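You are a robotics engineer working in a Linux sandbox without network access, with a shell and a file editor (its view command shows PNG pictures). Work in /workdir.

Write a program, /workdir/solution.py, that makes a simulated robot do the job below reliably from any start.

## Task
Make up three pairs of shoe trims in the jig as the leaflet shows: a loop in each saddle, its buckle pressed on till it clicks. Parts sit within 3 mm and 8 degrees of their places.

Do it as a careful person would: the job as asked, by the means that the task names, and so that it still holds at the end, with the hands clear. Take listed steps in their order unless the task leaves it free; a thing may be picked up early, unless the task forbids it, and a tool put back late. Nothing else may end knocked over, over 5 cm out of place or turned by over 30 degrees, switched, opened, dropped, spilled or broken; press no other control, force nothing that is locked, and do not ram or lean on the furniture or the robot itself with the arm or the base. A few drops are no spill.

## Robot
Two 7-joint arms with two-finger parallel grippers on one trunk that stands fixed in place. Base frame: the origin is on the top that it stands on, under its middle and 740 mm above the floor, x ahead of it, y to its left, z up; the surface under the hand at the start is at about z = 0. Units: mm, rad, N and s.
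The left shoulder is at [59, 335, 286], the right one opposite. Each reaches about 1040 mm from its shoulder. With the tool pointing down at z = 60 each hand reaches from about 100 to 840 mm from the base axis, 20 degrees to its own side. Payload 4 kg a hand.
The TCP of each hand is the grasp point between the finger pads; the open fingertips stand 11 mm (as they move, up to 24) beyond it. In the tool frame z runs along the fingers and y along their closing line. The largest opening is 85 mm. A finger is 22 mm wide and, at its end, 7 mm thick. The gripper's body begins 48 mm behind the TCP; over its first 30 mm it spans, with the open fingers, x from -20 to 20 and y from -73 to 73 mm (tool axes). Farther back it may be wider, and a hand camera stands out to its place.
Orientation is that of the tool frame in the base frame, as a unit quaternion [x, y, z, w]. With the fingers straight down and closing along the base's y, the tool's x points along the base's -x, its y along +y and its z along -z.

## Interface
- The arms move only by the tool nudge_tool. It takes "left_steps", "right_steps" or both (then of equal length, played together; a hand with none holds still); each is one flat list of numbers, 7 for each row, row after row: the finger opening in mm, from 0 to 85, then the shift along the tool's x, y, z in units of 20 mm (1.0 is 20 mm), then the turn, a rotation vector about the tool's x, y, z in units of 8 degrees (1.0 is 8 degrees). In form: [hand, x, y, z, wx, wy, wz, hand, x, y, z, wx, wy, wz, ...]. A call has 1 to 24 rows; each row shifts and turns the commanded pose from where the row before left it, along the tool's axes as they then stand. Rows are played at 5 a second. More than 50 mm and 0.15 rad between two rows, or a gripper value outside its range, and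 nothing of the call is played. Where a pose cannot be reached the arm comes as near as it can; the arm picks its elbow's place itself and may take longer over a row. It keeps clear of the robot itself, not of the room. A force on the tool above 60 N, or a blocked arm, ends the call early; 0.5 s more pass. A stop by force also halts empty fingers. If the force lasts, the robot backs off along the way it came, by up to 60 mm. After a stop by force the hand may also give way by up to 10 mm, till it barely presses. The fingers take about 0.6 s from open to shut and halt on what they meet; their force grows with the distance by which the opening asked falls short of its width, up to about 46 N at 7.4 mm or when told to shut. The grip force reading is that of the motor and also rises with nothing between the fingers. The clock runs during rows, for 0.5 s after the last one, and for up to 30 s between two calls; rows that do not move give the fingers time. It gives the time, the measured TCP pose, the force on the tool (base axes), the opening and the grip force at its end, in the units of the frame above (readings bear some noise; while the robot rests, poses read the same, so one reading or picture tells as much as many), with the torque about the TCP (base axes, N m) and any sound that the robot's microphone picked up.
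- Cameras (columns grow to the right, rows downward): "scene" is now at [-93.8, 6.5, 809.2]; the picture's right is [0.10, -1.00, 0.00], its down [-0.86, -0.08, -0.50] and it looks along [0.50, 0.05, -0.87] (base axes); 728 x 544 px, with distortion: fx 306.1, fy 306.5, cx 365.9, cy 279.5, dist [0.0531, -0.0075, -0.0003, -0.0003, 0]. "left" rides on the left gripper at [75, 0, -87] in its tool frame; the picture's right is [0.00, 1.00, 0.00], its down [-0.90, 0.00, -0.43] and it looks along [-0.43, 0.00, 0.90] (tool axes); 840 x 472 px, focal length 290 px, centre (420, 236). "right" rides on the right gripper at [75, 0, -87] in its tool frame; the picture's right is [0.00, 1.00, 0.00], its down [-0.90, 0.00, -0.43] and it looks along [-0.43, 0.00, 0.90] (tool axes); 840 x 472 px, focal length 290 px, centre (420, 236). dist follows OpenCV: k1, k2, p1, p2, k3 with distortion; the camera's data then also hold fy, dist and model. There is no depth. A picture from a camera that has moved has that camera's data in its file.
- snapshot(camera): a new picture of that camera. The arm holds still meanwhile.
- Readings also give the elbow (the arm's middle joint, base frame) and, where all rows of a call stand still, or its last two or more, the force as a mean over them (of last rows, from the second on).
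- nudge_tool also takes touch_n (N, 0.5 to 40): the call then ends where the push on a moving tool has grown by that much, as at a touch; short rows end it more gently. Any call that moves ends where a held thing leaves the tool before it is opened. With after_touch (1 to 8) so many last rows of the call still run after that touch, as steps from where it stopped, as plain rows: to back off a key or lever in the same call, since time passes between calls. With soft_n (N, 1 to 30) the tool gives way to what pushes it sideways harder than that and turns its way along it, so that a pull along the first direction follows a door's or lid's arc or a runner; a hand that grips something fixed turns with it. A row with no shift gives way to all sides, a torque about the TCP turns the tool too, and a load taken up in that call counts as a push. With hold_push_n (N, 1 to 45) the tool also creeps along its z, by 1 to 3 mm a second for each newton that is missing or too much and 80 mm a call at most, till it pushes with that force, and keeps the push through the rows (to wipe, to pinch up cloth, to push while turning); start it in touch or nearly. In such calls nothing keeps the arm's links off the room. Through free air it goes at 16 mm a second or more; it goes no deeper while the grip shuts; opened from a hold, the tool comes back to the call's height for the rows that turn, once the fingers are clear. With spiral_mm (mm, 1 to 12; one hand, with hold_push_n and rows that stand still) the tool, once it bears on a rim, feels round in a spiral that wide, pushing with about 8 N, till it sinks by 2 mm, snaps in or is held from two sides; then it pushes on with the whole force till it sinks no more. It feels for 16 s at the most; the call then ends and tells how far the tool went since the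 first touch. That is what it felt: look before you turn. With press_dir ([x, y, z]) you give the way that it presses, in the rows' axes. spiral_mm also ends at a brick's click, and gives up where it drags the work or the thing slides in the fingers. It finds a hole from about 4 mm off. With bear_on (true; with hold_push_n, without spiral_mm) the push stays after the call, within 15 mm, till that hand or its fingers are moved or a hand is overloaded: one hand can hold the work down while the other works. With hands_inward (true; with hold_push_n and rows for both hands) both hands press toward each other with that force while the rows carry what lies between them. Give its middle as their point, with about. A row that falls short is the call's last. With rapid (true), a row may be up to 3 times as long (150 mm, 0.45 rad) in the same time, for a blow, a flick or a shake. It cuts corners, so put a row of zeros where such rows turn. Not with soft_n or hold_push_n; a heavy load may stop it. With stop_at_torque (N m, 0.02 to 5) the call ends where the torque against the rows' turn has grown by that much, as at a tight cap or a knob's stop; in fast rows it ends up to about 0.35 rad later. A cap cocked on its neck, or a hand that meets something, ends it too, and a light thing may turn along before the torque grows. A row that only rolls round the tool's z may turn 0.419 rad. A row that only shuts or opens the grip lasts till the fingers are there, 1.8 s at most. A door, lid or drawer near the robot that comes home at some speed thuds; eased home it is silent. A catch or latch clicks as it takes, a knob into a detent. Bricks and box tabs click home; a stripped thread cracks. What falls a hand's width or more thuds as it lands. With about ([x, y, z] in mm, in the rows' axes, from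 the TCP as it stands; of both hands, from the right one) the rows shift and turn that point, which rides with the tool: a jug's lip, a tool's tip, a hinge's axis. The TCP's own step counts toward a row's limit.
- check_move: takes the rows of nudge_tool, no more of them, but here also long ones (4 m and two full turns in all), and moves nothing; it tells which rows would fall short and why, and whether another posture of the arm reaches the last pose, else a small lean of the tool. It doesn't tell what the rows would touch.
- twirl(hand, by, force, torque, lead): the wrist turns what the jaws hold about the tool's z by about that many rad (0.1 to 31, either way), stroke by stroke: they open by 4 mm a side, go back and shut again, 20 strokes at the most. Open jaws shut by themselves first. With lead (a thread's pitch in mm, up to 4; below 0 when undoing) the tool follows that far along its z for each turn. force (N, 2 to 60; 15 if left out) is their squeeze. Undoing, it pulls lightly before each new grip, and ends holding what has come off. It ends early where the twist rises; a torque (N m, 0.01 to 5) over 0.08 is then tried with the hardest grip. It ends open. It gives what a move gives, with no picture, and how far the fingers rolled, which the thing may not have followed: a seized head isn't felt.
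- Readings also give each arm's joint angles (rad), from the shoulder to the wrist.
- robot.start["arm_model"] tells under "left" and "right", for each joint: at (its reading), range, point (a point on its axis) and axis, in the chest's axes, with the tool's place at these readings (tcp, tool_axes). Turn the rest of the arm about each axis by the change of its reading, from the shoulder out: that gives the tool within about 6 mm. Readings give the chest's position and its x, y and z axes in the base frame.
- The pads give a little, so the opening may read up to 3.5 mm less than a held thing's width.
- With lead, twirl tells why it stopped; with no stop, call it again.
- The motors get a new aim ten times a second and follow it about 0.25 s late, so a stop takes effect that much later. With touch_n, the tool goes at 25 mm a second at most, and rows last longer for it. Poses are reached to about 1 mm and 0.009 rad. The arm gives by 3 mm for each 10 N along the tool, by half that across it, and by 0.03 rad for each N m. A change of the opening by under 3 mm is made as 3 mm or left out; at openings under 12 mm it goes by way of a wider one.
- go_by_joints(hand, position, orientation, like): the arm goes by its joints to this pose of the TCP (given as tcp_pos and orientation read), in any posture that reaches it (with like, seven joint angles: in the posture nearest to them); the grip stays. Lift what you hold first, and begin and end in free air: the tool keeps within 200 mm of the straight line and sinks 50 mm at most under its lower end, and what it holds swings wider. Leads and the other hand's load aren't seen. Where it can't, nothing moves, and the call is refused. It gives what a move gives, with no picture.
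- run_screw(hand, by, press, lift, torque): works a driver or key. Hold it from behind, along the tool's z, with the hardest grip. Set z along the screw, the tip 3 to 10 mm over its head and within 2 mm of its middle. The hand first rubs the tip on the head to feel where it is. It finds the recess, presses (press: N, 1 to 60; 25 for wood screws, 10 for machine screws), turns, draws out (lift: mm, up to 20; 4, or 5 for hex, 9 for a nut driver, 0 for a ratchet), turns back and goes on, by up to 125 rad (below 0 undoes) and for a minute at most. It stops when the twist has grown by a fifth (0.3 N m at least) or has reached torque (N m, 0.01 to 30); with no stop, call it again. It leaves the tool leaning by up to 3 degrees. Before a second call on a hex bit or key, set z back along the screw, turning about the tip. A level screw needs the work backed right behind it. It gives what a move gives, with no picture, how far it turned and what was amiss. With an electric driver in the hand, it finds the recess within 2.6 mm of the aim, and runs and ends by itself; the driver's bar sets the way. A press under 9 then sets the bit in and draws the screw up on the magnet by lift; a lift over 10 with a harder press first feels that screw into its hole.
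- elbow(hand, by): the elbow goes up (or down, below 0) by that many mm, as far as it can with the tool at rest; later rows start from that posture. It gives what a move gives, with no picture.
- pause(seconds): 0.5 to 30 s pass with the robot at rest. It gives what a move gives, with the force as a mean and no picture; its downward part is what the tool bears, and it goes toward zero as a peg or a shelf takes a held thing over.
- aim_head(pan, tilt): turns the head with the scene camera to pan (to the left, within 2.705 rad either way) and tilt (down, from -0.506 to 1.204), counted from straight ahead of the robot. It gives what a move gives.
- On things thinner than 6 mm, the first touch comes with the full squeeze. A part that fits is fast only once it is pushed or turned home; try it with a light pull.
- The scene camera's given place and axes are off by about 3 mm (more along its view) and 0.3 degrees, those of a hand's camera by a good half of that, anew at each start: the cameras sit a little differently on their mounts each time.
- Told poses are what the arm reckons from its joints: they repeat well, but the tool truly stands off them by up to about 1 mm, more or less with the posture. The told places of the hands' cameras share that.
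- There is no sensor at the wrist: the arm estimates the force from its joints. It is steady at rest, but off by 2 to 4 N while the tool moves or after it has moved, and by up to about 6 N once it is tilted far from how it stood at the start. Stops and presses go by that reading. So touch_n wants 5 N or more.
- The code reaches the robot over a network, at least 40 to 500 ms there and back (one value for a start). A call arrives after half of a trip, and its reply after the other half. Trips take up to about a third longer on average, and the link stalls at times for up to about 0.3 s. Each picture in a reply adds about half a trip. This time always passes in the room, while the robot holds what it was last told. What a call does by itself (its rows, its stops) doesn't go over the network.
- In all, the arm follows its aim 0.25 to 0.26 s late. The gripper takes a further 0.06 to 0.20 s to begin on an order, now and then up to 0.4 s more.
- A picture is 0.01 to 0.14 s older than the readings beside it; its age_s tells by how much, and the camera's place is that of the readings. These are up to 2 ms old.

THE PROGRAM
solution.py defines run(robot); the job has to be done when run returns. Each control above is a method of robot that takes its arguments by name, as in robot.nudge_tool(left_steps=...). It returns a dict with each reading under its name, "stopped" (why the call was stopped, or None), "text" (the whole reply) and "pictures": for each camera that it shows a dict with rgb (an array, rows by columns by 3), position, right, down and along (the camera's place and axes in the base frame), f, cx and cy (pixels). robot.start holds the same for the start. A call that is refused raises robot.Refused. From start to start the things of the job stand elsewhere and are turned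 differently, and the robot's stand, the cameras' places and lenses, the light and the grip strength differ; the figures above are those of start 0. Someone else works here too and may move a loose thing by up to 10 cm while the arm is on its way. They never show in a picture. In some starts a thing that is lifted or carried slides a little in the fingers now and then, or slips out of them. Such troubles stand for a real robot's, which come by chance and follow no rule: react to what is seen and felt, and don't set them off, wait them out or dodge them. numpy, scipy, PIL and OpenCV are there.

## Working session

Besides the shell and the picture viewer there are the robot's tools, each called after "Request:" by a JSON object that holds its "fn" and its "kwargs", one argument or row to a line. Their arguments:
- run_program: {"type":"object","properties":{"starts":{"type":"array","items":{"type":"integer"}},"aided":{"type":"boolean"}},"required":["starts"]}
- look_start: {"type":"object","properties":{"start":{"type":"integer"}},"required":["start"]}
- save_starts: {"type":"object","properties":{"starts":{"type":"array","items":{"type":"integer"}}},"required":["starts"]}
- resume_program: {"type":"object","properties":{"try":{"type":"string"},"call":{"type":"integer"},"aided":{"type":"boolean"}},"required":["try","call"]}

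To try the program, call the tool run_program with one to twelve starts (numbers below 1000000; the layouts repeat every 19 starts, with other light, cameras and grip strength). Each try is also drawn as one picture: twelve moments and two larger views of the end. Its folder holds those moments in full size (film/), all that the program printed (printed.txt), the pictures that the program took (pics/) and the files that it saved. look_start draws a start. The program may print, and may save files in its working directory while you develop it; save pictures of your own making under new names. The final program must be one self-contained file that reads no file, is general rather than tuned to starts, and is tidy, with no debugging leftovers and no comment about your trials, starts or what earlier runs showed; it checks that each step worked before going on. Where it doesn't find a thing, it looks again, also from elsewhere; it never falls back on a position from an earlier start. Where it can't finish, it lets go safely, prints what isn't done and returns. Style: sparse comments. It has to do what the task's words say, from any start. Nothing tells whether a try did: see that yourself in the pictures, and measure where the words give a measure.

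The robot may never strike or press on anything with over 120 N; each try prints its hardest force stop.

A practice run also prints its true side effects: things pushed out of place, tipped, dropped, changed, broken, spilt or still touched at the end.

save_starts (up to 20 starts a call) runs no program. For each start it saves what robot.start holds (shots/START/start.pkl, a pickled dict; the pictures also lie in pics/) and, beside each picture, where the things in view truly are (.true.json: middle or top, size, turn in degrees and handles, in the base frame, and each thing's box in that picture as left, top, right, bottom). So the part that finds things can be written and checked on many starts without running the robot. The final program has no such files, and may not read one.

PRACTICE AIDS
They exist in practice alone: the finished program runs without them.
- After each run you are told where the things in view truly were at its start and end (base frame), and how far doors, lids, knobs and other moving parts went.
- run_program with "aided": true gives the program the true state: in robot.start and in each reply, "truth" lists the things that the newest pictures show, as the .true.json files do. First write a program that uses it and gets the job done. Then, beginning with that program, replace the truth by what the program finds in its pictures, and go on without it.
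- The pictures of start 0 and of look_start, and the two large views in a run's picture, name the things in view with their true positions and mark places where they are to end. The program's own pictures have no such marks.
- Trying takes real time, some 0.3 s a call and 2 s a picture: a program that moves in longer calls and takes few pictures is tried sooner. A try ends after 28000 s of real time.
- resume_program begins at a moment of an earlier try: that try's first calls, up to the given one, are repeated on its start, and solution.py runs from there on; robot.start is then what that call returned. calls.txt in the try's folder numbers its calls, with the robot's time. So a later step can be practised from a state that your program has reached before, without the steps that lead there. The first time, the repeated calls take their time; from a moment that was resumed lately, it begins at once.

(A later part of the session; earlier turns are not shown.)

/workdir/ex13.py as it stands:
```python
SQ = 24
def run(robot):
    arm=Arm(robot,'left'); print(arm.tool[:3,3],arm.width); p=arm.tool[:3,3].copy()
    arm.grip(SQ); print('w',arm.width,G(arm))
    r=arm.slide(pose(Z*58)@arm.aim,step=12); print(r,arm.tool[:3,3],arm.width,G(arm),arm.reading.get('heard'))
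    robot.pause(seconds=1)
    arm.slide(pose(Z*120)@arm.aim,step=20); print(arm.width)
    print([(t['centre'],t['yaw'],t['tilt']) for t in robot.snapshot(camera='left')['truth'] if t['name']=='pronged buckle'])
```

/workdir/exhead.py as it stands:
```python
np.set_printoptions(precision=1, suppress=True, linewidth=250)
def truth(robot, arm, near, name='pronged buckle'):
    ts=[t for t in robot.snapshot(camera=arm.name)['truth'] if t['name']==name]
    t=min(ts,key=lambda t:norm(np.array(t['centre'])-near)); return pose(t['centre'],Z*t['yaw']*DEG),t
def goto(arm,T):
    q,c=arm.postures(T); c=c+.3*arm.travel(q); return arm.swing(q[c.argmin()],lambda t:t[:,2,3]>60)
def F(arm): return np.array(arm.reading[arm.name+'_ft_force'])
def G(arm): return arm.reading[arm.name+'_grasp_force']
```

```bash
cd /workdir && sed -i 's/^SQ = 24/SQ = 17/' ex13.py && cat src/p[1-7]*.py exhead.py ex13.py > solution.py; ./lg 032_start39 380 450 40 200 | grep -E "sits|AUDIT|choose" | cut -c1-150
```

```text
 #390 sits True loop 3 [0. 0. 1.3] y-0.1 t0.0 err [0.1 0.4 1.3] -0.4 tilt 0
#390 t929 choose black loop [167.1 397.2 6.6] y-166.4 t0.3
 #414 sits True loop 4 [0.2 -0.1 1.6] y-0.2 t0.0 err [0.3 0.2 1.6] -0.4 tilt 0
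#414 t978 choose red loop [360. -60. 6.] y60.0 t0.0
 #440 sits True loop 5 [-0.1 -0.1 0.4] y0.2 t0.0 err [-0.1 0.6 0.4] -0.1 tilt 0
 #448 sits True loop 0 [-0.7 -0.2 1.2] y-0.2 t0.0 err [-0. 0. 1.2] -0.4 tilt 0
 #448 sits True loop 1 [0.5 0.1 0.5] y-0.0 t0.0 err [0.5 0.4 0.5] -0.3 tilt 0
 #448 sits True loop 2 [-0.1 0.4 0.8] y0.0 t0.0 err [0.1 0.8 0.8] -0.2 tilt 0
 #448 sits True loop 3 [-0.3 0.2 -0.1] y0.2 t0.0 err [-0.2 0.8 -0.1] -0.1 tilt 0
 #448 sits True loop 4 [0. 0.1 0.7] y0.1 t0.0 err [0. 0.7 0.7] -0.1 tilt 0
 #448 sits True loop 5 [-0.7 0.2 1.1] y-0.5 t0.0 err [-0.5 0.9 1.1] -0.8 tilt 0
#448 t1044 AUDIT missing [('buckle', 0), ('buckle', 1), ('buckle', 2), ('buckle', 3), ('buckle', 4), ('buckle', 5)]
#448 t1044 choose black buckle [158.5 -158.1 22.7] y-2.6 t0.0
```

Request:
{"fn": "resume_program", "kwargs": {
  "try": "032_start39",
  "call": 452,
  "aided": true
}}

```text
start 39: the program ran to its end; ended at 1073 s after 5 calls; force stops 0; side effects: tj buckle black0 is still touched; picture: runs/034_start39/film.png
truly, at the start (base frame, mm): slotted loop middle [167.0, 132.0, 6.0], turned 88.0 degrees; slotted loop middle [208.0, 238.0, 9.0], turned 158.0 degrees; slotted loop middle [353.0, 213.0, 12.0], turned 179.0 degrees; slotted loop middle [168.0, 397.0, 6.0], turned -167.0 degrees; slotted loop middle [443.0, 381.0, 6.0], turned -35.0 degrees; slotted loop middle [206.0, 37.0, 18.0], turned -92.0 degrees; pronged buckle middle [157.0, -175.0, 23.0], turned -3.0 degrees; pronged buckle middle [249.0, -57.0, 23.0], turned -2.0 degrees; pronged buckle middle [160.0, -55.0, 23.0], turned -1.0 degrees; pronged buckle middle [248.0, -116.0, 23.0], turned 0.0 degrees; pronged buckle middle [158.0, -115.0, 23.0], turned 1.0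 degrees; pronged buckle middle [247.0, -176.0, 23.0], turned 2.0 degrees; leaflet middle [529.0, 34.0, 133.0], turned -91.0 degrees; gauge peg middle [355.0, 516.0, 45.0], turned -90.0 degrees; buckle rest middle [203.0, -116.0, 9.0], turned -91.0 degrees; fine hole punch middle [355.0, 560.0, 34.0], turned -90.0 degrees
truly, at the end (base frame, mm): slotted loop middle [267.0, 164.0, 32.0], turned 0.0 degrees; slotted loop middle [355.0, 164.0, 32.0], turned 180.0 degrees; slotted loop middle [355.0, 100.0, 32.0], turned 0.0 degrees; slotted loop middle [288.0, 285.0, 12.0], turned -178.0 degrees; slotted loop middle [355.0, 36.0, 32.0], turned 0.0 degrees; slotted loop middle [267.0, 36.0, 32.0], turned -180.0 degrees; pronged buckle middle [158.0, -174.0, 201.0], turned -4.0 degrees; pronged buckle middle [249.0, -57.0, 23.0], turned -2.0 degrees; pronged buckle middle [160.0, -55.0, 23.0], turned -1.0 degrees; pronged buckle middle [248.0, -116.0, 23.0], turned 0.0 degrees; pronged buckle middle [158.0, -115.0, 23.0], turned 1.0 degrees; pronged buckle middle [247.0, -176.0, 23.0], turned 2.0 degrees; buckle rest middle [203.0, -116.0, 9.0], turned -91.0 degrees; leather swatch middle [279.0, -550.0, 19.0], turned -90.0 degrees; leather swatch middle [357.0, -550.0, 19.0], turned -90.0 degrees; leather swatch middle [201.0, -550.0, 19.0], turned -90.0 degrees
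[ 157.3 -173.7   44.1] 43.3
w 28.8 55.1
True [ 158.2 -173.7  102.4] 28.8 54.7 None
28.8
[([158.0, -174.0, 201.0], -4.0, 0), ([249.0, -57.0, 23.0], -2.0, 0), ([160.0, -55.0, 23.0], -1.0, 0), ([248.0, -116.0, 23.0], 0.0, 0), ([158.0, -115.0, 23.0], 1.0, 0), ([247.0, -176.0, 23.0], 2.0, 0)]
```

```bash
cd /workdir; cat mk.sh; wc -l src/*.py; cat devtail.py; cat src/p1_geom.py src/p2_view.py
```

```text
cd /workdir; if [ "$1" = final ]; then cat src/p[1-9]*.py > solution.py; else cat src/p[1-9]*.py devtail.py > solution.py; fi; python -c "import ast;ast.parse(open('solution.py').read())"; wc -l solution.py
   72 src/p1_geom.py
   94 src/p2_view.py
  132 src/p3_shapes.py
  247 src/p4_match.py
  194 src/p5_room.py
  144 src/p6_arm.py
  233 src/p7_plan.py
  475 src/p8_job.py
 1591 total


import builtins, pickle, time, traceback
from PIL import Image, ImageDraw
np.set_printoptions(precision=1, suppress=True, linewidth=250)
def log(*a): builtins.print(*a, file=open('log.txt', 'a'))
def P(T): return 'None' if T is None else '%s y%.1f t%.1f' % (T[:3, 3], np.degrees(np.arctan2(T[1, 0], T[0, 0])), np.degrees(np.arccos(np.clip(T[2, 2], -1, 1))))
def Gs(G):
    if G is None: return 'None'
    I = inv(G); return 'part-in-tool %s pitch %.1f roll %.1f' % (I[:3, 3], np.degrees(np.arctan2(I[0, 2], -I[2, 2])), np.degrees(np.arcsin(I[1, 2])))
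LIMIT, CHAOS = 2800, .3
class Proxy:
    def __init__(s, r): s.r = r; s.start = r.start; s.Refused = r.Refused; s.n = 0; s.t = 0; s.truth = None
    def __getattr__(s, k):
        def f(**kw):
            s.n += 1
            if s.t > LIMIT: raise KeyboardInterrupt
            try: out = getattr(s.r, k)(**kw)
            except s.r.Refused as e:
                log('   REFUSED', s.n, k, np.array(kw.get('position', 0)), kw.get('hand'), np.array(kw.get('like', 0)), str(e)[:60]); raise
            s.t = out.get('time', s.t)
            h = kw.get('hand') or kw.get('camera') or ('left' if 'left_steps' in kw else 'right')
            if h + '_tcp_pos' in out:
                builtins.print(s.n, k[:5], h[0], out[h + '_tcp_pos'], 'F', out[h + '_ft_force'], 'w', out[h + '_grip_width'], out[h + '_grasp_force'], kw.get(h + '_steps', [''])[0], {a: b for a, b in kw.items() if a in ('touch_n', 'hold_push_n', 'spiral_mm')} or '', out.get('heard') or '', str(out.get('stopped') or '')[:12] + str(out.get('stopped') or '')[30:90], file=open('all.txt', 'a'))
            if k == 'snapshot': s.truth = out.get('truth')
            if k == 'check_move':
                if 'fall short' in out['text']: log('   SHORT', s.n, out['text'][:200])
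            elif out.get('heard') or (out.get('stopped') and 'as much as was asked' not in str(out['stopped'])): log('   #%d' % s.n, k, kw.get('hold_push_n', ''), 'stopped:', str(out.get('stopped'))[:150], 'heard:', out.get('heard'))
            return out
        return f
DUMP = []
def hook(cls, name, after):
    f = getattr(cls, name)
    def g(self, *a, **k):
        r = f(self, *a, **k); after(self, r, *a); return r
    setattr(cls, name, g)
def crop(v, shape, T, txt, r=80):
    u = v.pixels(T[None, :3, 3])[0].astype(int)
    im = Image.fromarray(v.rgb).crop((u[0] - r, u[1] - r, u[0] + r, u[1] + r)).resize((4 * r, 4 * r), Image.BICUBIC); d = ImageDraw.Draw(im)
    Q, _, vis = shape.outline(moved(inv(T), v.camera[None, :3, 3]))
    for a, b in (v.pixels(moved(T, Q))[vis] - u + r + .5) * 2: d.rectangle([a - .5, b - .5, a + .5, b + .5], fill=(0, 255, 0))
    d.text((2, 2), txt, fill=(255, 255, 0)); im.save('c%04d_%s.png' % (R.n, txt.split()[0]))
def truth_of(T):
    ts = [t for t in R.truth or () if t['name'] in ('slotted loop', 'pronged buckle')]
    if not ts: return ''
    t = min(ts, key=lambda t: norm(T[:3, 3] - t['centre'])); return 'err %s %.1f tilt %s' % (T[:3, 3] - t['centre'], (np.degrees(np.arctan2(T[1, 0], T[0, 0])) - t['yaw'] + 90) % 180 - 90, t['tilt'])
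def h_held(job, r, arm, item, grip):
    v, G = r; log('  #%d held w%.1f' % (R.n, arm.width), Gs(G), '| was', Gs(grip), truth_of(arm.tool @ inv(G)) if G is not None else '')
    if G is not None: crop(v, item.shape, arm.tool @ inv(G), 'held')
    if 0: DUMP.append(dict(n=R.n, rgb=v.rgb, told=v.told, focal=v.focal, centre=v.centre, opening=v.opening, offset=v.lens.offset, table=v.lens.table, tool=arm.tool, grip=grip, G=G, shape=item.shape.name, colour=item.colour, jig=job.room.jig, truth=R.truth))
hook(Job, 'held', h_held)
hook(Job, 'survey', lambda job, r: log('#%d t%.0f SURVEY' % (R.n, R.t), len(job.room.rests), 'rests;', '; '.join('%s %s %.2f %s' % (i.colour, i.shape.name[0], i.score, i.pose[:3, 3].round().astype(int)) for i in job.room.loose)))
hook(Job, 'choose', lambda job, r, shape, colour: log('#%d t%.0f choose' % (R.n, R.t), colour, shape.name, r and P(r.pose)))
hook(Job, 'inspect', lambda job, r, arm, item, *a: log('  #%d inspect' % R.n, arm.name, r and '%.2f %s %s' % (item.score, P(item.pose), truth_of(item.pose))))
hook(Job, 'sits', lambda job, r, item, saddle, *a: log('  #%d sits' % R.n, r, item.shape.name, saddle, P(inv(job.room.seat(item.shape, saddle)) @ item.pose), truth_of(item.pose)))
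hook(Job, 'insert', lambda job, r, arm, shape, saddle, tool: log('  #%d insert' % R.n, r, (arm.tool - tool)[:3, 3], 'w', arm.width))
hook(Job, 'audit', lambda job, r: log('#%d t%.0f AUDIT missing' % (R.n, R.t), [(s.name, k) for s, k in job.missing()]))
def guard(name):
    f = getattr(Job, name)
    def g(self):
        try: f(self)
        except Exception: log(traceback.format_exc()); raise
    setattr(Job, name, g)
guard('work'); guard('finish')
hook(Job, 'pick', lambda job, r, *a: log('  #%d pick' % R.n, r and '%s w%.0f lean %.0f' % (r[0].name, r[2], lean(a[0].pose @ r[1]) / DEG)))
hook(Job, 'fail', lambda job, r, arm, tool: log('  #%d FAIL' % R.n, traceback.extract_stack()[-3].name, traceback.extract_stack()[-3].lineno, arm.name, P(tool), 'at', arm.tool[:3, 3], 'w', arm.width))
hook(Job, 'descend', lambda job, r, arm, tool, *a: log('  #%d lower h %.1f' % (R.n, r), P(tool), 'off', (arm.tool - tool)[:2, 3], 'F', arm.reading[arm.name + '_ft_force']))
hook(Job, 'press', lambda job, r, saddle: log('  #%d press' % R.n, r))
hook(Job, 'lay_aside', lambda job, r, arm, item, *a: log('  #%d laid' % R.n, P(item.pose)))
hook(Job, 'deliver', lambda job, r, *a: log('  #%d deliver' % R.n, r))
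hook(Job, 'shove', lambda job, r, arm, item, *a: log('  #%d SHOVE' % R.n, r and (P(r[0]), r[1][:3, 3]), 'part', P(item.pose)))
_deliver = Job.deliver
def chaos_deliver(job, arm, item, grip, width, saddle):
    if RNG.random() < CHAOS * (1 if item.shape is BUCKLE else .35):
        planner = Planner(job.room, job.arms, item, saddle, job.failures)
        (q,), (cost,) = planner.seating(arm, grip[None]); f = np.clip(RNG.uniform(-.25, 1.4), 0, 1)
        if cost.min() < np.inf:
            arm.swing(arm.joints + f * (q[cost.argmin()] - arm.joints), job.clear(arm))
            arm.slide(pose(RNG.normal(0, 1, 3) * [4, 4, 0] - Z * (RNG.uniform(0, 25) if f in (0, 1) else 0)) @ arm.aim @ spin(Y, RNG.normal(0, .15)))
            o = arm.opening; arm.grip(width + 4); arm.grip(o)
            arm.view(); ts = [t for t in R.truth or () if t['name'][-4:] == item.shape.name[-4:]]
            t = min(ts, key=lambda t: norm(arm.tool[:2, 3] - t['centre'][:2])) if ts else {}
            log('  #%d CHAOS f %.2f at' % (R.n, f, ), arm.tool[:3, 3], 'now', t and (moved(inv(job.room.jig), np.array([t['centre']]))[0], t['yaw'], t['tilt']))
    return _deliver(job, arm, item, grip, width, saddle)
Job.deliver = chaos_deliver
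_run = run
def run(robot):
    global R, RNG
    RNG = np.random.default_rng(int(robot.start['pictures']['scene']['rgb'].sum()))
    R = Proxy(robot); t0 = time.time()
    try: _run(R)
    except KeyboardInterrupt: log('ABORT')
    except Exception: log(traceback.format_exc()); builtins.print(traceback.format_exc()[-300:])
    import resource; log('END calls %d time %.0f real %.0f cpu %.0f rss %d' % (R.n, R.t, time.time() - t0, time.process_time(), resource.getrusage(0).ru_maxrss // 1024))

"""Make up three pairs of shoe trims: a loop into each saddle of the jig, then a buckle onto each loop.

Lengths are in mm, poses are 4 x 4 matrices in the base frame, and most helpers work on stacks of them.
"""
import copy
import itertools

import cv2
import numpy as np
from scipy.interpolate import CubicSpline
from scipy.ndimage import grey_opening
from scipy.spatial.transform import Rotation

X, Y, Z = np.eye(3)
DEG = np.pi / 180


# ---------------------------------------------------------------- poses

def pose(shift=(0, 0, 0), turn=(0, 0, 0)):
    """The pose with this translation and rotation vector."""
    shift, turn = np.broadcast_arrays(np.asarray(shift, float), np.asarray(turn, float))
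    T = np.zeros(shift.shape[:-1] + (4, 4))
    T[..., :3, :3] = Rotation.from_rotvec(turn.reshape(-1, 3).copy()).as_matrix().reshape(T[..., :3, :3].shape)
    T[..., :3, 3], T[..., 3, 3] = shift, 1
    return T


def spin(axis, angle):
    return pose(turn=np.asarray(angle)[..., None] * axis)


def frame(x, y, z, origin):
    T = np.zeros(np.shape(x)[:-1] + (4, 4))
    T[..., :3, :], T[..., 3, 3] = np.stack(np.broadcast_arrays(x, y, z, origin), -1), 1
    return T


def inv(T):
    return np.linalg.inv(T)


def moved(T, points):
    return points @ np.swapaxes(T[..., :3, :3], -1, -2) + T[..., None, :3, 3]


def turned(T, vectors):
    return vectors @ np.swapaxes(T[..., :3, :3], -1, -2)


def rotvec(T):
    return Rotation.from_matrix(T[:3, :3]).as_rotvec()


def yaw(T):
    return np.arctan2(T[1, 0], T[0, 0])


def norm(v):
    return np.linalg.norm(v, axis=-1)


def unit(v):
    return v / np.maximum(norm(v), 1e-9)[..., None]


def dot(a, b):
    return (a * b).sum(-1)


def grid(*axes):
    return np.array(list(itertools.product(*axes)), float)


# ---------------------------------------------------------------- pictures

AREA = (-120, 680, -820, 820)
CAMERA = frame(Y, unit(np.array([-.9027, 0, -.4303])), unit(np.array([-.4303, 0, .9027])), np.array([75, 0, -87.4]))


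def fingertip(opening):
    """How far the fingertips stand beyond the TCP."""
    return np.interp(opening, [0, 15, 29, 40, 55, 70, 85], [23.8, 24.1, 23.5, 22.3, 19.9, 16.2, 10.8])


def cells(area, step):
    return np.stack(np.meshgrid(np.arange(area[0], area[1], step), np.arange(area[2], area[3], step), indexing='ij'), -1)


def within(value, low, high, soft):
    return np.clip(np.minimum(value - low, high - value) / soft + .5, 0, 1)


# Each colour is a range of redness, yellowness and lightness, as logarithms and relative to the table.
COLOURS = {
    'red': lambda r, y, l: within(r, .42, 9, .2) * within(y, -9, .2, .15),
    'tan': lambda r, y, l: within(r - .35 * y, .02, .1, .03) * within(y, .11, .36, .06) * within(l, -.8, 9, .2),
    'black': lambda r, y, l: within(r, -.1, .12, .08) * within(y - .6 * r, -.3, -.03, .07) * within(l, -9, -.45, .4),
    'gold': lambda r, y, l: within(y - 1.3 * r, .16, 9, .12) * within(r, -.03, .45, .05),
    'silver': lambda r, y, l: within(r, -.12, .1, .06) * within(y - .3 * r, -.25, -.025, .04) * within(l, -.35, 9, .25),
    'table': lambda r, y, l: within(r, -.06, .06, .03) * within(y, -.05, .07, .03) * within(l, -.6, .45, .2),
}


class Lens:
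    """What is learnt about one camera: how it sits on its mount, and the colour it gives the table."""

    def __init__(self):
        self.offset, self.table = np.eye(4), None

    def learn_table(self, views):
        tops = [view.from_above(view.rgb, (80, 460, -550, 550), 5, 0) for view in views]
        colours = np.concatenate([top[known] for top, known in tops]).astype(float)
        colours = colours[colours.max(1) < 1.55 * colours.min(1)]
        self.table = np.median(colours, 0)
        for _ in range(4):
            self.table = colours[(abs(np.log((colours + 1) / self.table)) < .2).all(1)].mean(0)


class View:
    def __init__(self, picture, lens, opening=None):
        self.rgb, self.lens, self.opening = picture['rgb'], lens, opening
        self.told = frame(*(np.array(picture[k], float) for k in ('right', 'down', 'along', 'position')))
        self.focal = np.array([picture['f'], picture.get('fy', picture['f'])])
        self.centre = np.array([picture['cx'], picture['cy']]) - .5
        self.radial = picture.get('dist', (0, 0))[:2]
        self.image = cv2.GaussianBlur(self.rgb.astype('f4'), (0, 0), .6)
        self.likenesses = {}

    def likeness(self, colour):
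        """How like this colour each pixel is, from 0 to 255."""
        if colour not in self.likenesses:
            r, g, b = np.moveaxis(np.log((self.image + 3) / self.lens.table.astype('f4')), -1, 0)
            self.likenesses[colour] = (255 * COLOURS[colour](r - g, g - b, g)).astype('u1')
        return self.likenesses[colour]

    @property
    def camera(self):
        return self.told @ self.lens.offset

    def pixels(self, points):
        p = moved(inv(self.camera), points)
        a = p[..., :2] / np.maximum(p[..., 2:], 1)
        r2 = np.minimum(dot(a, a), 4)[..., None]
        return self.centre + self.focal * a * (1 + self.radial[0] * r2 + self.radial[1] * r2 ** 2)

    def shows(self, uv):
        """Which pixels lie in the picture and clear of the fingers."""
        ok = ((uv > 4) & (uv < np.array(self.rgb.shape[1::-1]) - 5)).all(-1)
        if self.opening is None:
            return ok
        tip = moved(inv(CAMERA), np.array([[11, 0, fingertip(self.opening)]]))[0]
        a = (uv - self.centre) / self.focal
        between = (abs(a[..., 0]) < (self.opening / 2 + 1) / 135) & (a[..., 1] < .5)
        return ok & ((a[..., 1] < tip[1] / tip[2] - .015) | between)

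    def sample(self, image, uv):
        flat = uv.reshape(-1, uv.shape[-2], 2).astype('f4')
        out = cv2.remap(image, flat, None, cv2.INTER_LINEAR, borderMode=cv2.BORDER_REPLICATE)
        return out.reshape(uv.shape[:-1] + image.shape[2:])

    def from_above(self, image, area, step, z):
        """The image as it would look from straight above if all lay at height z, and where that is known."""
        xy = cells(area, step)
        uv = self.pixels(np.dstack([xy, np.full(xy.shape[:2], z)]))
        return self.sample(image, uv), self.shows(uv)
```

```bash
cd /workdir; cat src/p3_shapes.py src/p4_match.py
```

```text
# ---------------------------------------------------------------- shapes

def mirrored(items):
    """Pairs of points together with their mirror images in x and in y."""
    return np.concatenate([np.array(items, float) * [sx, sy, 1] for sx in (1, -1) for sy in (1, -1)])


def rectangle(x0, x1, y0, y1, z):
    corners = np.array([[x0, y0, z], [x1, y0, z], [x1, y1, z], [x0, y1, z]], float)
    return np.stack([corners, np.roll(corners, -1, 0)], 1)


def dotted(lines, spacing):
    """Points along straight lines, and the direction at each."""
    points, tangents = [], []
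    for a, b in lines:
        n = max(1, round(norm(b - a) / spacing))
        points.append(a + (b - a) * (np.arange(n)[:, None] + .5) / n)
        tangents.append(np.tile(unit(b - a), (n, 1)))
    return np.concatenate(points), np.concatenate(tangents)


class Fixture:
    """A thing made of boxes that stands on the table and is recognised by its upper edges.

    Edges above a given height run anticlockwise round something bright.
    """

    def __init__(self, boxes, lines, levels, bright_above=np.inf):
        self.boxes, self.levels = np.sort(boxes, 1), levels
        self.points, self.tangents = dotted(lines, 6)
        self.bright = self.points[:, 2] > bright_above
        self.sides, self.firmness = np.ones((1, len(self.points)), bool), 1e9

    def hides(self, eye, points):
        ray, eye = (points - eye)[..., None, :] + 1e-9, eye[..., None, :]
        a, b = (self.boxes[:, 0] + .3 - eye) / ray, (self.boxes[:, 1] - .3 - eye) / ray
        enter, leave = np.minimum(a, b).max(-1), np.maximum(a, b).min(-1)
        return ((enter < leave) & (enter < .995)).any(-1)

    def outline(self, eye):
        return self.points, self.tangents, ~self.hides(eye, self.points)


SADDLES = grid((44, -44), (64, 0, -64), (0,))
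SADDLE_BOXES = mirrored([[(35.2, -1, 0), (37.4, 19.1, 33)], [(25.4, 17, 0), (37.4, 19.1, 33)], [(25.4, -1, 0), (37.4, 19.1, 26)],
                         [(-1, -1, 0), (26, 9.9, 26)], [(11, -1, 0), (22, 8.8, 30.2)]])
SADDLE_RIMS = np.concatenate([rectangle(x - 1.1, x + 1.1, -17, 17, 33)[1::2] for x in (36.3, -36.3)]
                             + [rectangle(x - 4.6, x + 4.6, y - 1.05, y + 1.05, 33)[::2] for x, y in grid((30, -30), (18.05, -18.05))])
JIG = Fixture(np.concatenate([[[(-106, -100, 0), (93, 100, 12)]]] + [SADDLE_BOXES + s for s in SADDLES]),
              np.concatenate([rectangle(-105.9, 93.1, -99.7, 99.7, 11.3), rectangle(-102.6, -86.5, -60, 60, 12.5)]
                             + [SADDLE_RIMS + s for s in SADDLES]), levels=(12, 33), bright_above=12)
REST = Fixture(np.array([[(-95, -80, 0), (95, 80, 6)]] + [[(-88, y - 9, 0), (88, y + 9, 18)] for y in (-60, 0, 60)], float),
               np.concatenate([rectangle(-95, 95, -79.7, 79.7, 5.5)] + [rectangle(-88, 88, y - 8.8, y + 8.8, 17.8) for y in (-60, 0, 60)]),
               levels=(6, 18))


class Part:
    """A small part, recognised by the outline of its rims. Its length lies along x and its face looks along z.

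    Each rim point has a tangent, an outward direction, and a cross-section: half width, half height and rounding.
    """

    def __init__(self, name, rims, face, skin, firmness, seat, sure):
        self.name, self.face, self.skin, self.firmness, self.seat, self.sure = name, face, skin, firmness, seat, sure
        self.points, tangents, outward, self.sections = (np.concatenate([np.broadcast_to(rim[k], rim[0].shape) for rim in rims])
                                                         for k in range(4))
        self.tangents = unit(tangents)
        self.outward = unit(outward - dot(outward, self.tangents)[:, None] * self.tangents)
        self.upward = np.cross(self.tangents, self.outward)
        outer = (dot(self.outward, self.points) > 9) & (norm(self.points) > 11.6)
        self.sides = (np.array([X, -X, Y, -Y]) @ self.outward.T > .7) & outer
        self.box, self.bright = grid(*zip(skin.min(0), skin.max(0))), np.zeros(len(self.points), bool)

    def squeezed(self, axis, width):
        """The part as it looks when it is pinched to this width along that axis."""
        part, scale = copy.copy(self), np.ones(3)
        scale[axis] = min(1, width / np.ptp(self.skin[:, axis]))
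        part.points, part.face = self.points * scale, self.face * scale
        return part

    def outline(self, eye):
        """The outline as seen from there, with tangents that all run the same way round."""
        normal = unit(np.cross(self.tangents, eye - self.points))
        side = np.sign(dot(normal, self.outward))[..., None]
        facing = np.sign(dot(eye - self.points, self.upward))[..., None]
        wide, high, rounding = self.sections.T[..., None]
        points = self.points + wide * self.outward + high * facing * self.upward + rounding * side * normal
        return points, -self.tangents * side, np.ones(points.shape[:-1], bool)


def loop_arch(x, y=0, lower=0):
    x, y = np.broadcast_arrays(x, y)
    return np.stack([x, y, 6 - 6.2 * (x / 30) ** 2 - .4 * (x / 30) ** 4 - lower], -1)


def loop_shape():
    x = np.linspace(-29, 29, 17)
    sides = [(loop_arch(x, s * 14.52, 1.35), loop_arch(x + .1) - loop_arch(x), s * Y, (0, 1.3, 0)) for s in (1, -1)]
    ends = [(grid((s * 30.3,), np.linspace(-12, 12, 8), (-3.4,)), Y, s * X, (0, 0, 2.5)) for s in (1, -1)]
    face = loop_arch(*grid(np.linspace(-26, 26, 7), (-10, -4, 4, 10)).T, 1.3)
    top = loop_arch(*grid(np.linspace(-32.8, 32.8, 95), np.linspace(-14.5, 14.5, 43)).T)
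    under = np.where(abs(top[:, :1]) > 27, top * [1, 1, 0] - 6 * Z, top - 2.7 * Z)
    return Part('loop', sides + ends, face, np.concatenate([top, under]), firmness=300, seat=32, sure=.65)


def buckle_shape():
    knots = np.array([(25.1, 0), (24.45, 4.5), (21, 8.6), (15, 11.2), (9, 11.95), (4, 11.17), (0, 11)])
    knots = np.concatenate([knots, knots[-2::-1] * [-1, 1]])
    curve = CubicSpline(np.arange(25), np.concatenate([knots, knots[-2::-1] * [1, -1]]), bc_type='periodic')

    def arch(xy):
        return np.column_stack([xy, 1.5 - 4.65 * (xy[:, 0] / 25) ** 2])

    u = np.arange(.3, 24, .6)
    centre, tangents = arch(curve(u)), unit(arch(curve(u + .01)) - arch(curve(u - .01)))
    outward, inner = np.cross(tangents, Z), abs(centre[:, 0]) > 11
    rims = [(centre, tangents, outward, (.35, 0, 2.05)), (centre[inner], tangents[inner], -outward[inner], (.35, 0, 2.05))]
    for s in (1, -1):
        rims += [(grid((s * 10.5,), (-4, -1.5, 1.5, 4), (2.6,)), Y, s * X, 0), (grid((-9, -6, 6, 9), (s * 5.55,), (3.1,)), X, s * Y, 0),
                 (grid((s * 3.6,), (-7.3, 7.3), (2.9,)), Y, s * X, 0)]
    plate = arch(np.concatenate([curve(np.arange(0, 24, .1)) * [1.1, 1.21] * k for k in np.linspace(0, 1, 40)]))
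    skin = np.concatenate([plate + 2.3 * Z, np.maximum(plate - 1.5 * Z, [-99, -99, -4.65])])
    return Part('buckle', rims, centre + Z, skin, firmness=10, seat=38, sure=.45)


LOOP, BUCKLE = loop_shape(), buckle_shape()

# The leaflet's colours for the jig's three columns, from left to right as seen from its label.
WANTED = {LOOP: ('tan', 'black', 'red'), BUCKLE: ('black', 'silver', 'gold')}


# ---------------------------------------------------------------- finding things

def edge_field(views, area, step, z):
    """The direction of the edges that lie at height z, as a doubled angle, averaged over the views."""
    total, count = 0, 0
    for view in views:
        top, known = view.from_above(view.image, area, step, z)
        top = np.log(top + 20)
        gx, gy = cv2.Sobel(top, -1, 0, 1) / 8, cv2.Sobel(top, -1, 1, 0) / 8
        xx, yy, xy = dot(gx, gx), dot(gy, gy), dot(gx, gy)
        total = total + np.dstack([xx - yy, 2 * xy]) * (known / (xx + yy + .04 ** 2))[..., None]
        count = count + known
    return (total / np.maximum(count, 1)[..., None]).astype('f4')


def match(field, points, weights, step, blur):
    """For every cell, the weighted sum of the field at these points when they are placed there."""
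    half = int(norm(points[:, :2]).max() / step) + 2
    kernel = np.zeros((2 * half + 1, 2 * half + 1), 'f4')
    np.add.at(kernel, tuple(np.round(points[:, :2] / step + half).astype(int).T), weights)
    return cv2.GaussianBlur(cv2.filter2D(field, -1, kernel, borderType=cv2.BORDER_CONSTANT), (0, 0), blur / step)


def edge_match(field, points, tangents, step):
    angle = 2 * np.arctan2(tangents[:, 1], tangents[:, 0])
    return -sum(match(field[..., c], points, wave(angle), step, step / 2) for c, wave in enumerate((np.cos, np.sin)))


def colour_field(views, colour, area, step, z):
    """How much of this colour there is at height z, trusting near and steep views the most."""
    total, count = 0, 1e-3
    for view in views:
        top, known = view.from_above(view.likeness(colour), area, step, z)
        eye = view.camera[:3, 3]
        weight = known * (eye[2] / (dot(cells(area, step) - eye[:2], cells(area, step) - eye[:2]) + eye[2] ** 2) * 300) ** 2
        total, count = total + weight * top / 255, count + weight
    return (total / count).astype('f4')


def peaks(scores, area, step, yaws, count, apart):
    """The best places in a stack of score maps, one map for each yaw: a list of (score, pose)."""
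    best, xy, found = scores.max(0), cells(area, step), []
    for _ in range(count):
        i = np.unravel_index(best.argmax(), best.shape)
        found.append((best[i], pose([*xy[i], 0], Z * yaws[scores[:, i[0], i[1]].argmax()])))
        best = np.where(norm(xy - xy[i]) < apart, -np.inf, best)
    return found


def spot_fixture(shape, views, area, step, yaws, count=1):
    level = abs(shape.points[:, 2:] - shape.levels).argmin(1)
    fields = [edge_field(views, area, step, z) for z in shape.levels]
    scores = np.array([sum(edge_match(field, moved(T, shape.points[level == k]), turned(T, shape.tangents[level == k]), step)
                           for k, field in enumerate(fields)) for T in spin(Z, yaws)])
    return peaks(scores / len(shape.points), area, step, yaws, count, 120)


def spot_part(shape, colour, views, area, step, z, count=1):
    field, yaws = colour_field(views, colour, area, step, z), np.arange(0, 180, 12) * DEG
    beside = shape.points + 5.5 * shape.outward
    beside = beside[abs(beside[:, :2]).max(1) > 17]
    points = np.concatenate([shape.face, beside])
    weights = np.r_[np.full(len(shape.face), 1 / len(shape.face)), np.full(len(beside), -.8 / len(beside))]
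    scores = np.array([match(field, moved(T, points), weights, step, 1.5) for T in spin(Z, yaws)])
    return [(score, pose(Z * z) @ T) for score, T in peaks(scores, area, step, yaws, count, 26)]


def tints(colour):
    """Weights for lightness and two hues. Silver's highlights would outshine its outline."""
    return np.array([[.12 if colour == 'silver' else .3] * 3, [3, -3, 0], [0, 2, -2]], 'f4').T


def edge_hints(view, shape, points, tangents, reach, colour=None):
    """Search across each model edge for the edge in the picture.

    Gives how many pixels away it is, how that changes as the point moves, and how strong the edge is.
    """
    camera = view.camera
    uv = view.pixels(points)
    along = unit(view.pixels(points + .2 * tangents) - uv)
    across = along[..., ::-1] * [1, -1]
    p = moved(inv(camera), points)
    depth = np.maximum(p[..., 2:], 1)
    rate = turned(camera, np.concatenate([across, -dot(across, p[..., :2])[..., None] / depth], -1)) * view.focal[0] / depth
    step = .5 if reach < 4 else 1
    steps = np.arange(-reach - 3, reach + 3.01, step)
    line = uv[..., None, :] + steps[:, None] * across[..., None, :]
    profile = sum(view.sample(view.image, line + k * along[..., None, :]) for k in (-1, 0, 1)) / 3
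    if shape is BUCKLE:
        slope = contrast = norm(np.gradient(np.log(profile + 10) @ tints(colour), step, axis=-2))
    else:
        slope = norm(np.gradient(profile, step, axis=-2))
        contrast = slope / (profile.mean(-1) + 25)
    crest = (slope >= np.roll(slope, 1, -1)) & (slope >= np.roll(slope, -1, -1)) & (abs(steps) <= reach)
    merit = crest * np.minimum(contrast, .3 if shape is BUCKLE else .15) * np.exp(-(steps / reach) ** 2)
    merit[shape.bright[:, None] & (np.gradient(profile.sum(-1), axis=-1) < 0)] *= .1
    if colour:
        like, k = view.sample(view.likeness(colour), line) / 255, round(1.5 / step)
        merit = merit * (.15 + .85 * np.clip(np.roll(like, k, -1) - .6 * np.roll(like, -k, -1), 0, 1))
    k = np.clip(merit.argmax(-1), 1, len(steps) - 2)[..., None]
    before, at, after = (np.take_along_axis(slope, k + d, -1)[..., 0] for d in (-1, 0, 1))
    offset = steps[k[..., 0]] + step * np.clip(.5 * (before - after) / np.minimum(before - 2 * at + after, -1e-6), -1, 1)
    return offset, rate, np.clip(merit.max(-1) / .06, 0, 1), view.shows(uv) & (p[..., 2] > 30)


def solve(jacobian, offsets, weights, scale, stiffness):
    """A robust least-squares step."""
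    step = np.zeros(jacobian.shape[:-2] + jacobian.shape[-1:])
    for width in (3 * scale, scale, scale, scale):
        w = weights / (1 + ((offsets - dot(jacobian, step[..., None, :])) / width) ** 2) ** 2
        weighted = np.swapaxes(jacobian * w[..., None], -1, -2)
        step = np.linalg.solve(weighted @ jacobian + np.diag(stiffness), weighted @ offsets[..., None])[..., 0]
    return step


def twist_rates(T, points, rate):
    """How the offsets change as the frame T shifts along and turns about its own axes."""
    rate = turned(inv(T), rate)
    return np.concatenate([rate, np.cross(moved(inv(T), points), rate)], -1)


FLAT = np.array([.1, .1, 1e9, 1e12, 1e12, 100])
LEVEL = np.array([.3, .3, .3, 1e12, 1e12, 100])
PLANAR = np.array([.3, .3, 1e9, 1e12, 1e12, 100])
PINCHED = np.array([.3, .3, .3, 1e12, 100, 100])
FREE = np.array([.3, .3, .3, 100, 100, 100])
NUDGES = pose(np.array([(0, 0, 0), X, -X, Y, -Y]))


def calibrate(lens, views, jig):
    """Fit the camera's seat on the hand and the jig's pose together. Gives that pose and the share of edges that agree."""
    for reach in (6, 6, 4, 3, 3, 2, 1.5, 1.5):
        found = []
        for view in views:
            points, tangents, visible = JIG.outline(moved(inv(jig), view.camera[None, :3, 3]))
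            points = moved(jig, points)
            offset, rate, strength, shown = edge_hints(view, JIG, points, turned(jig, tangents), reach)
            rates = np.hstack([twist_rates(jig, points, rate), -twist_rates(view.camera, points, rate)])
            found.append((rates, offset, strength * visible * shown, visible * shown))
        rates, offsets, weights, counted = map(np.concatenate, zip(*found))
        step = solve(rates, offsets, weights, reach / 3, np.r_[FLAT, 1, 1, 1, 3e4, 3e4, 3e4])
        jig, lens.offset = jig @ pose(step[:3], step[3:6]), lens.offset @ pose(step[6:9], step[9:])
    return jig, (weights * (abs(offsets) < .6)).sum() / max(counted.sum(), 1)


def refine(shape, views, poses, reaches, stiffness=FREE, colour=None):
    """Pull each of the poses onto the edges in the views. Gives them, and how well each point of the outline agrees.

    A seventh unknown lets the outline swell or shrink, since shiny rims look thinner than they are.
    """
    for reach in reaches:
        found = []
        for view in views:
            points, tangents, visible = shape.outline(moved(inv(poses), view.camera[None, :3, 3]))
            points = moved(poses, points)
            offset, rate, strength, shown = edge_hints(view, shape, points, turned(poses, tangents), reach, colour)
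            rates = np.concatenate([twist_rates(poses, points, rate), norm(rate)[..., None]], -1)
            found.append((rates, offset, strength * visible * shown, visible * shown))
        rates, offsets, weights, counted = (np.concatenate(column, 1) for column in zip(*found))
        step = solve(rates, offsets, weights, reach / 3, np.r_[stiffness, shape.firmness * len(views)])
        poses = poses @ pose(step[:, :3], step[:, 3:6])
    agree = weights * np.exp(-((offsets - dot(rates, step[:, None])) / .8) ** 2)
    sides = np.tile(shape.sides, len(views)).astype(float)
    seen = counted @ sides.T
    weakest = np.where(seen > 2, agree @ sides.T / np.maximum(seen, 1), 1).min(1)
    overall = agree.sum(1) / np.maximum(counted.sum(1), .5 * len(shape.points))
    return poses, overall * np.sqrt(np.minimum(1, weakest / .35 + .1))


def adjusted(shape, views, T, limit):
    """The fixture's pose as these views have it, or the given one if they don't show it well within the limit."""
    if not views:
        return T
    poses, scores = refine(shape, views, T @ NUDGES @ NUDGES, (4, 3, 2, 2), FLAT)
    scores[norm(poses[:, :3, 3] - T[:3, 3]) > limit] = 0
    return poses[scores.argmax()] if scores.max() > .3 else T


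def around(T, radius):
    return T[0, 3] - radius, T[0, 3] + radius, T[1, 3] - radius, T[1, 3] + radius


def coloured(shape, colour, views, poses):
    """How much of the part's face has this colour."""
    uv = [view.pixels(moved(poses, shape.face)) for view in views]
    shown = np.array([view.shows(p) for view, p in zip(views, uv)])
    like = np.array([view.sample(view.likeness(colour), p) / 255 for view, p in zip(views, uv)])
    return (like * shown).sum((0, 2)) / np.maximum(shown.sum((0, 2)), len(shape.face) / 3)


LEANS = pose(turn=np.array([(0, 0, 0), (22, 0, 0), (-22, 0, 0), (0, 18, 0), (0, -18, 0), (50, 0, 0), (-50, 0, 0)]) * DEG)
LIES = np.concatenate([LEANS, spin(X, np.pi) @ LEANS])
ROLLS = spin(X, np.arange(0, 360, 18) * DEG)


def levelled(T):
    """The same pose with its tilt taken out."""
    return pose(T[:3, 3], Z * yaw(T))


def best_fit(shape, colour, views, poses, stages, stiffness=FREE):
    """Refine the poses in stages of (reaches, how many to keep). Gives the best one and its score."""
    for reaches, keep in stages:
        poses, agree = refine(shape, views, poses, reaches, stiffness, colour)
        scores = agree * np.sqrt(coloured(shape, colour, views, poses))
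        best = np.argsort(-scores)[:keep]
        poses, scores = poses[best], scores[best]
    return poses[0], scores[0]


def blob(colour, views, near, radius):
    """The middle and the long axis of the space near there that has this colour in all views."""
    across = np.arange(-radius - 30, radius + 31, 2)
    points = np.stack(np.meshgrid(near[0, 3] + across, near[1, 3] + across, np.arange(0, 64, 2)), -1)
    like = np.min([view.sample(cv2.dilate(view.likeness(colour), None), view.pixels(points)) for view in views], 0) / 255
    points, like, centre = points[like > .3], like[like > .3], near[:3, 3]
    for _ in range(4):
        weights = like * np.exp(-(norm(points - centre) / 34) ** 4)
        if weights.sum() < 5:
            return near
        centre = weights @ points / weights.sum()
    along = np.linalg.eigh(np.cov((points - centre)[:, :2].T, aweights=weights))[1][:, 1]
    return pose(centre, Z * np.arctan2(along[1], along[0]))


def fit_part(shape, colour, views, near, radius=24):
    """Find the part near there, however it lies. Gives its pose and a score."""
    spots = [spot_part(shape, colour, views, around(near, radius + 45), 1.5, z, 3) for z in (6, 15, 24, 33)]
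    spots = sorted(((s, T) for level in spots for s, T in level if norm(T[:2, 3] - near[:2, 3]) < radius), key=lambda spot: -spot[0])
    spots = np.array([T for _, T in spots[:2]] + [levelled(near)])
    starts = np.concatenate([*(spots[:, None] @ LIES), blob(colour, views, near, radius) @ ROLLS, near[None]])
    T, score = best_fit(shape, colour, views, starts, (((8, 6, 5), 12), ((4, 3, 3), 4), ((2, 2, 2), 1)))
    if shape is BUCKLE:
        starts = np.concatenate([levelled(T) @ NUDGES, spots])
        flat, flat_score = best_fit(shape, colour, views, starts, (((4, 3, 3, 2, 2), 1),), LEVEL)
        if flat_score > .86 * score:
            return flat, flat_score
    return T, score


def best_views(views, T, count=3):
    """The nearest views that show this place whole."""
    rim = moved(pose(T[:3, 3]), ring(28, 0))
    showing = [view for view in views if view.shows(view.pixels(rim)).mean() > .8]
    return sorted(showing, key=lambda view: norm(view.camera[:3, 3] - T[:3, 3]))[:count]
```

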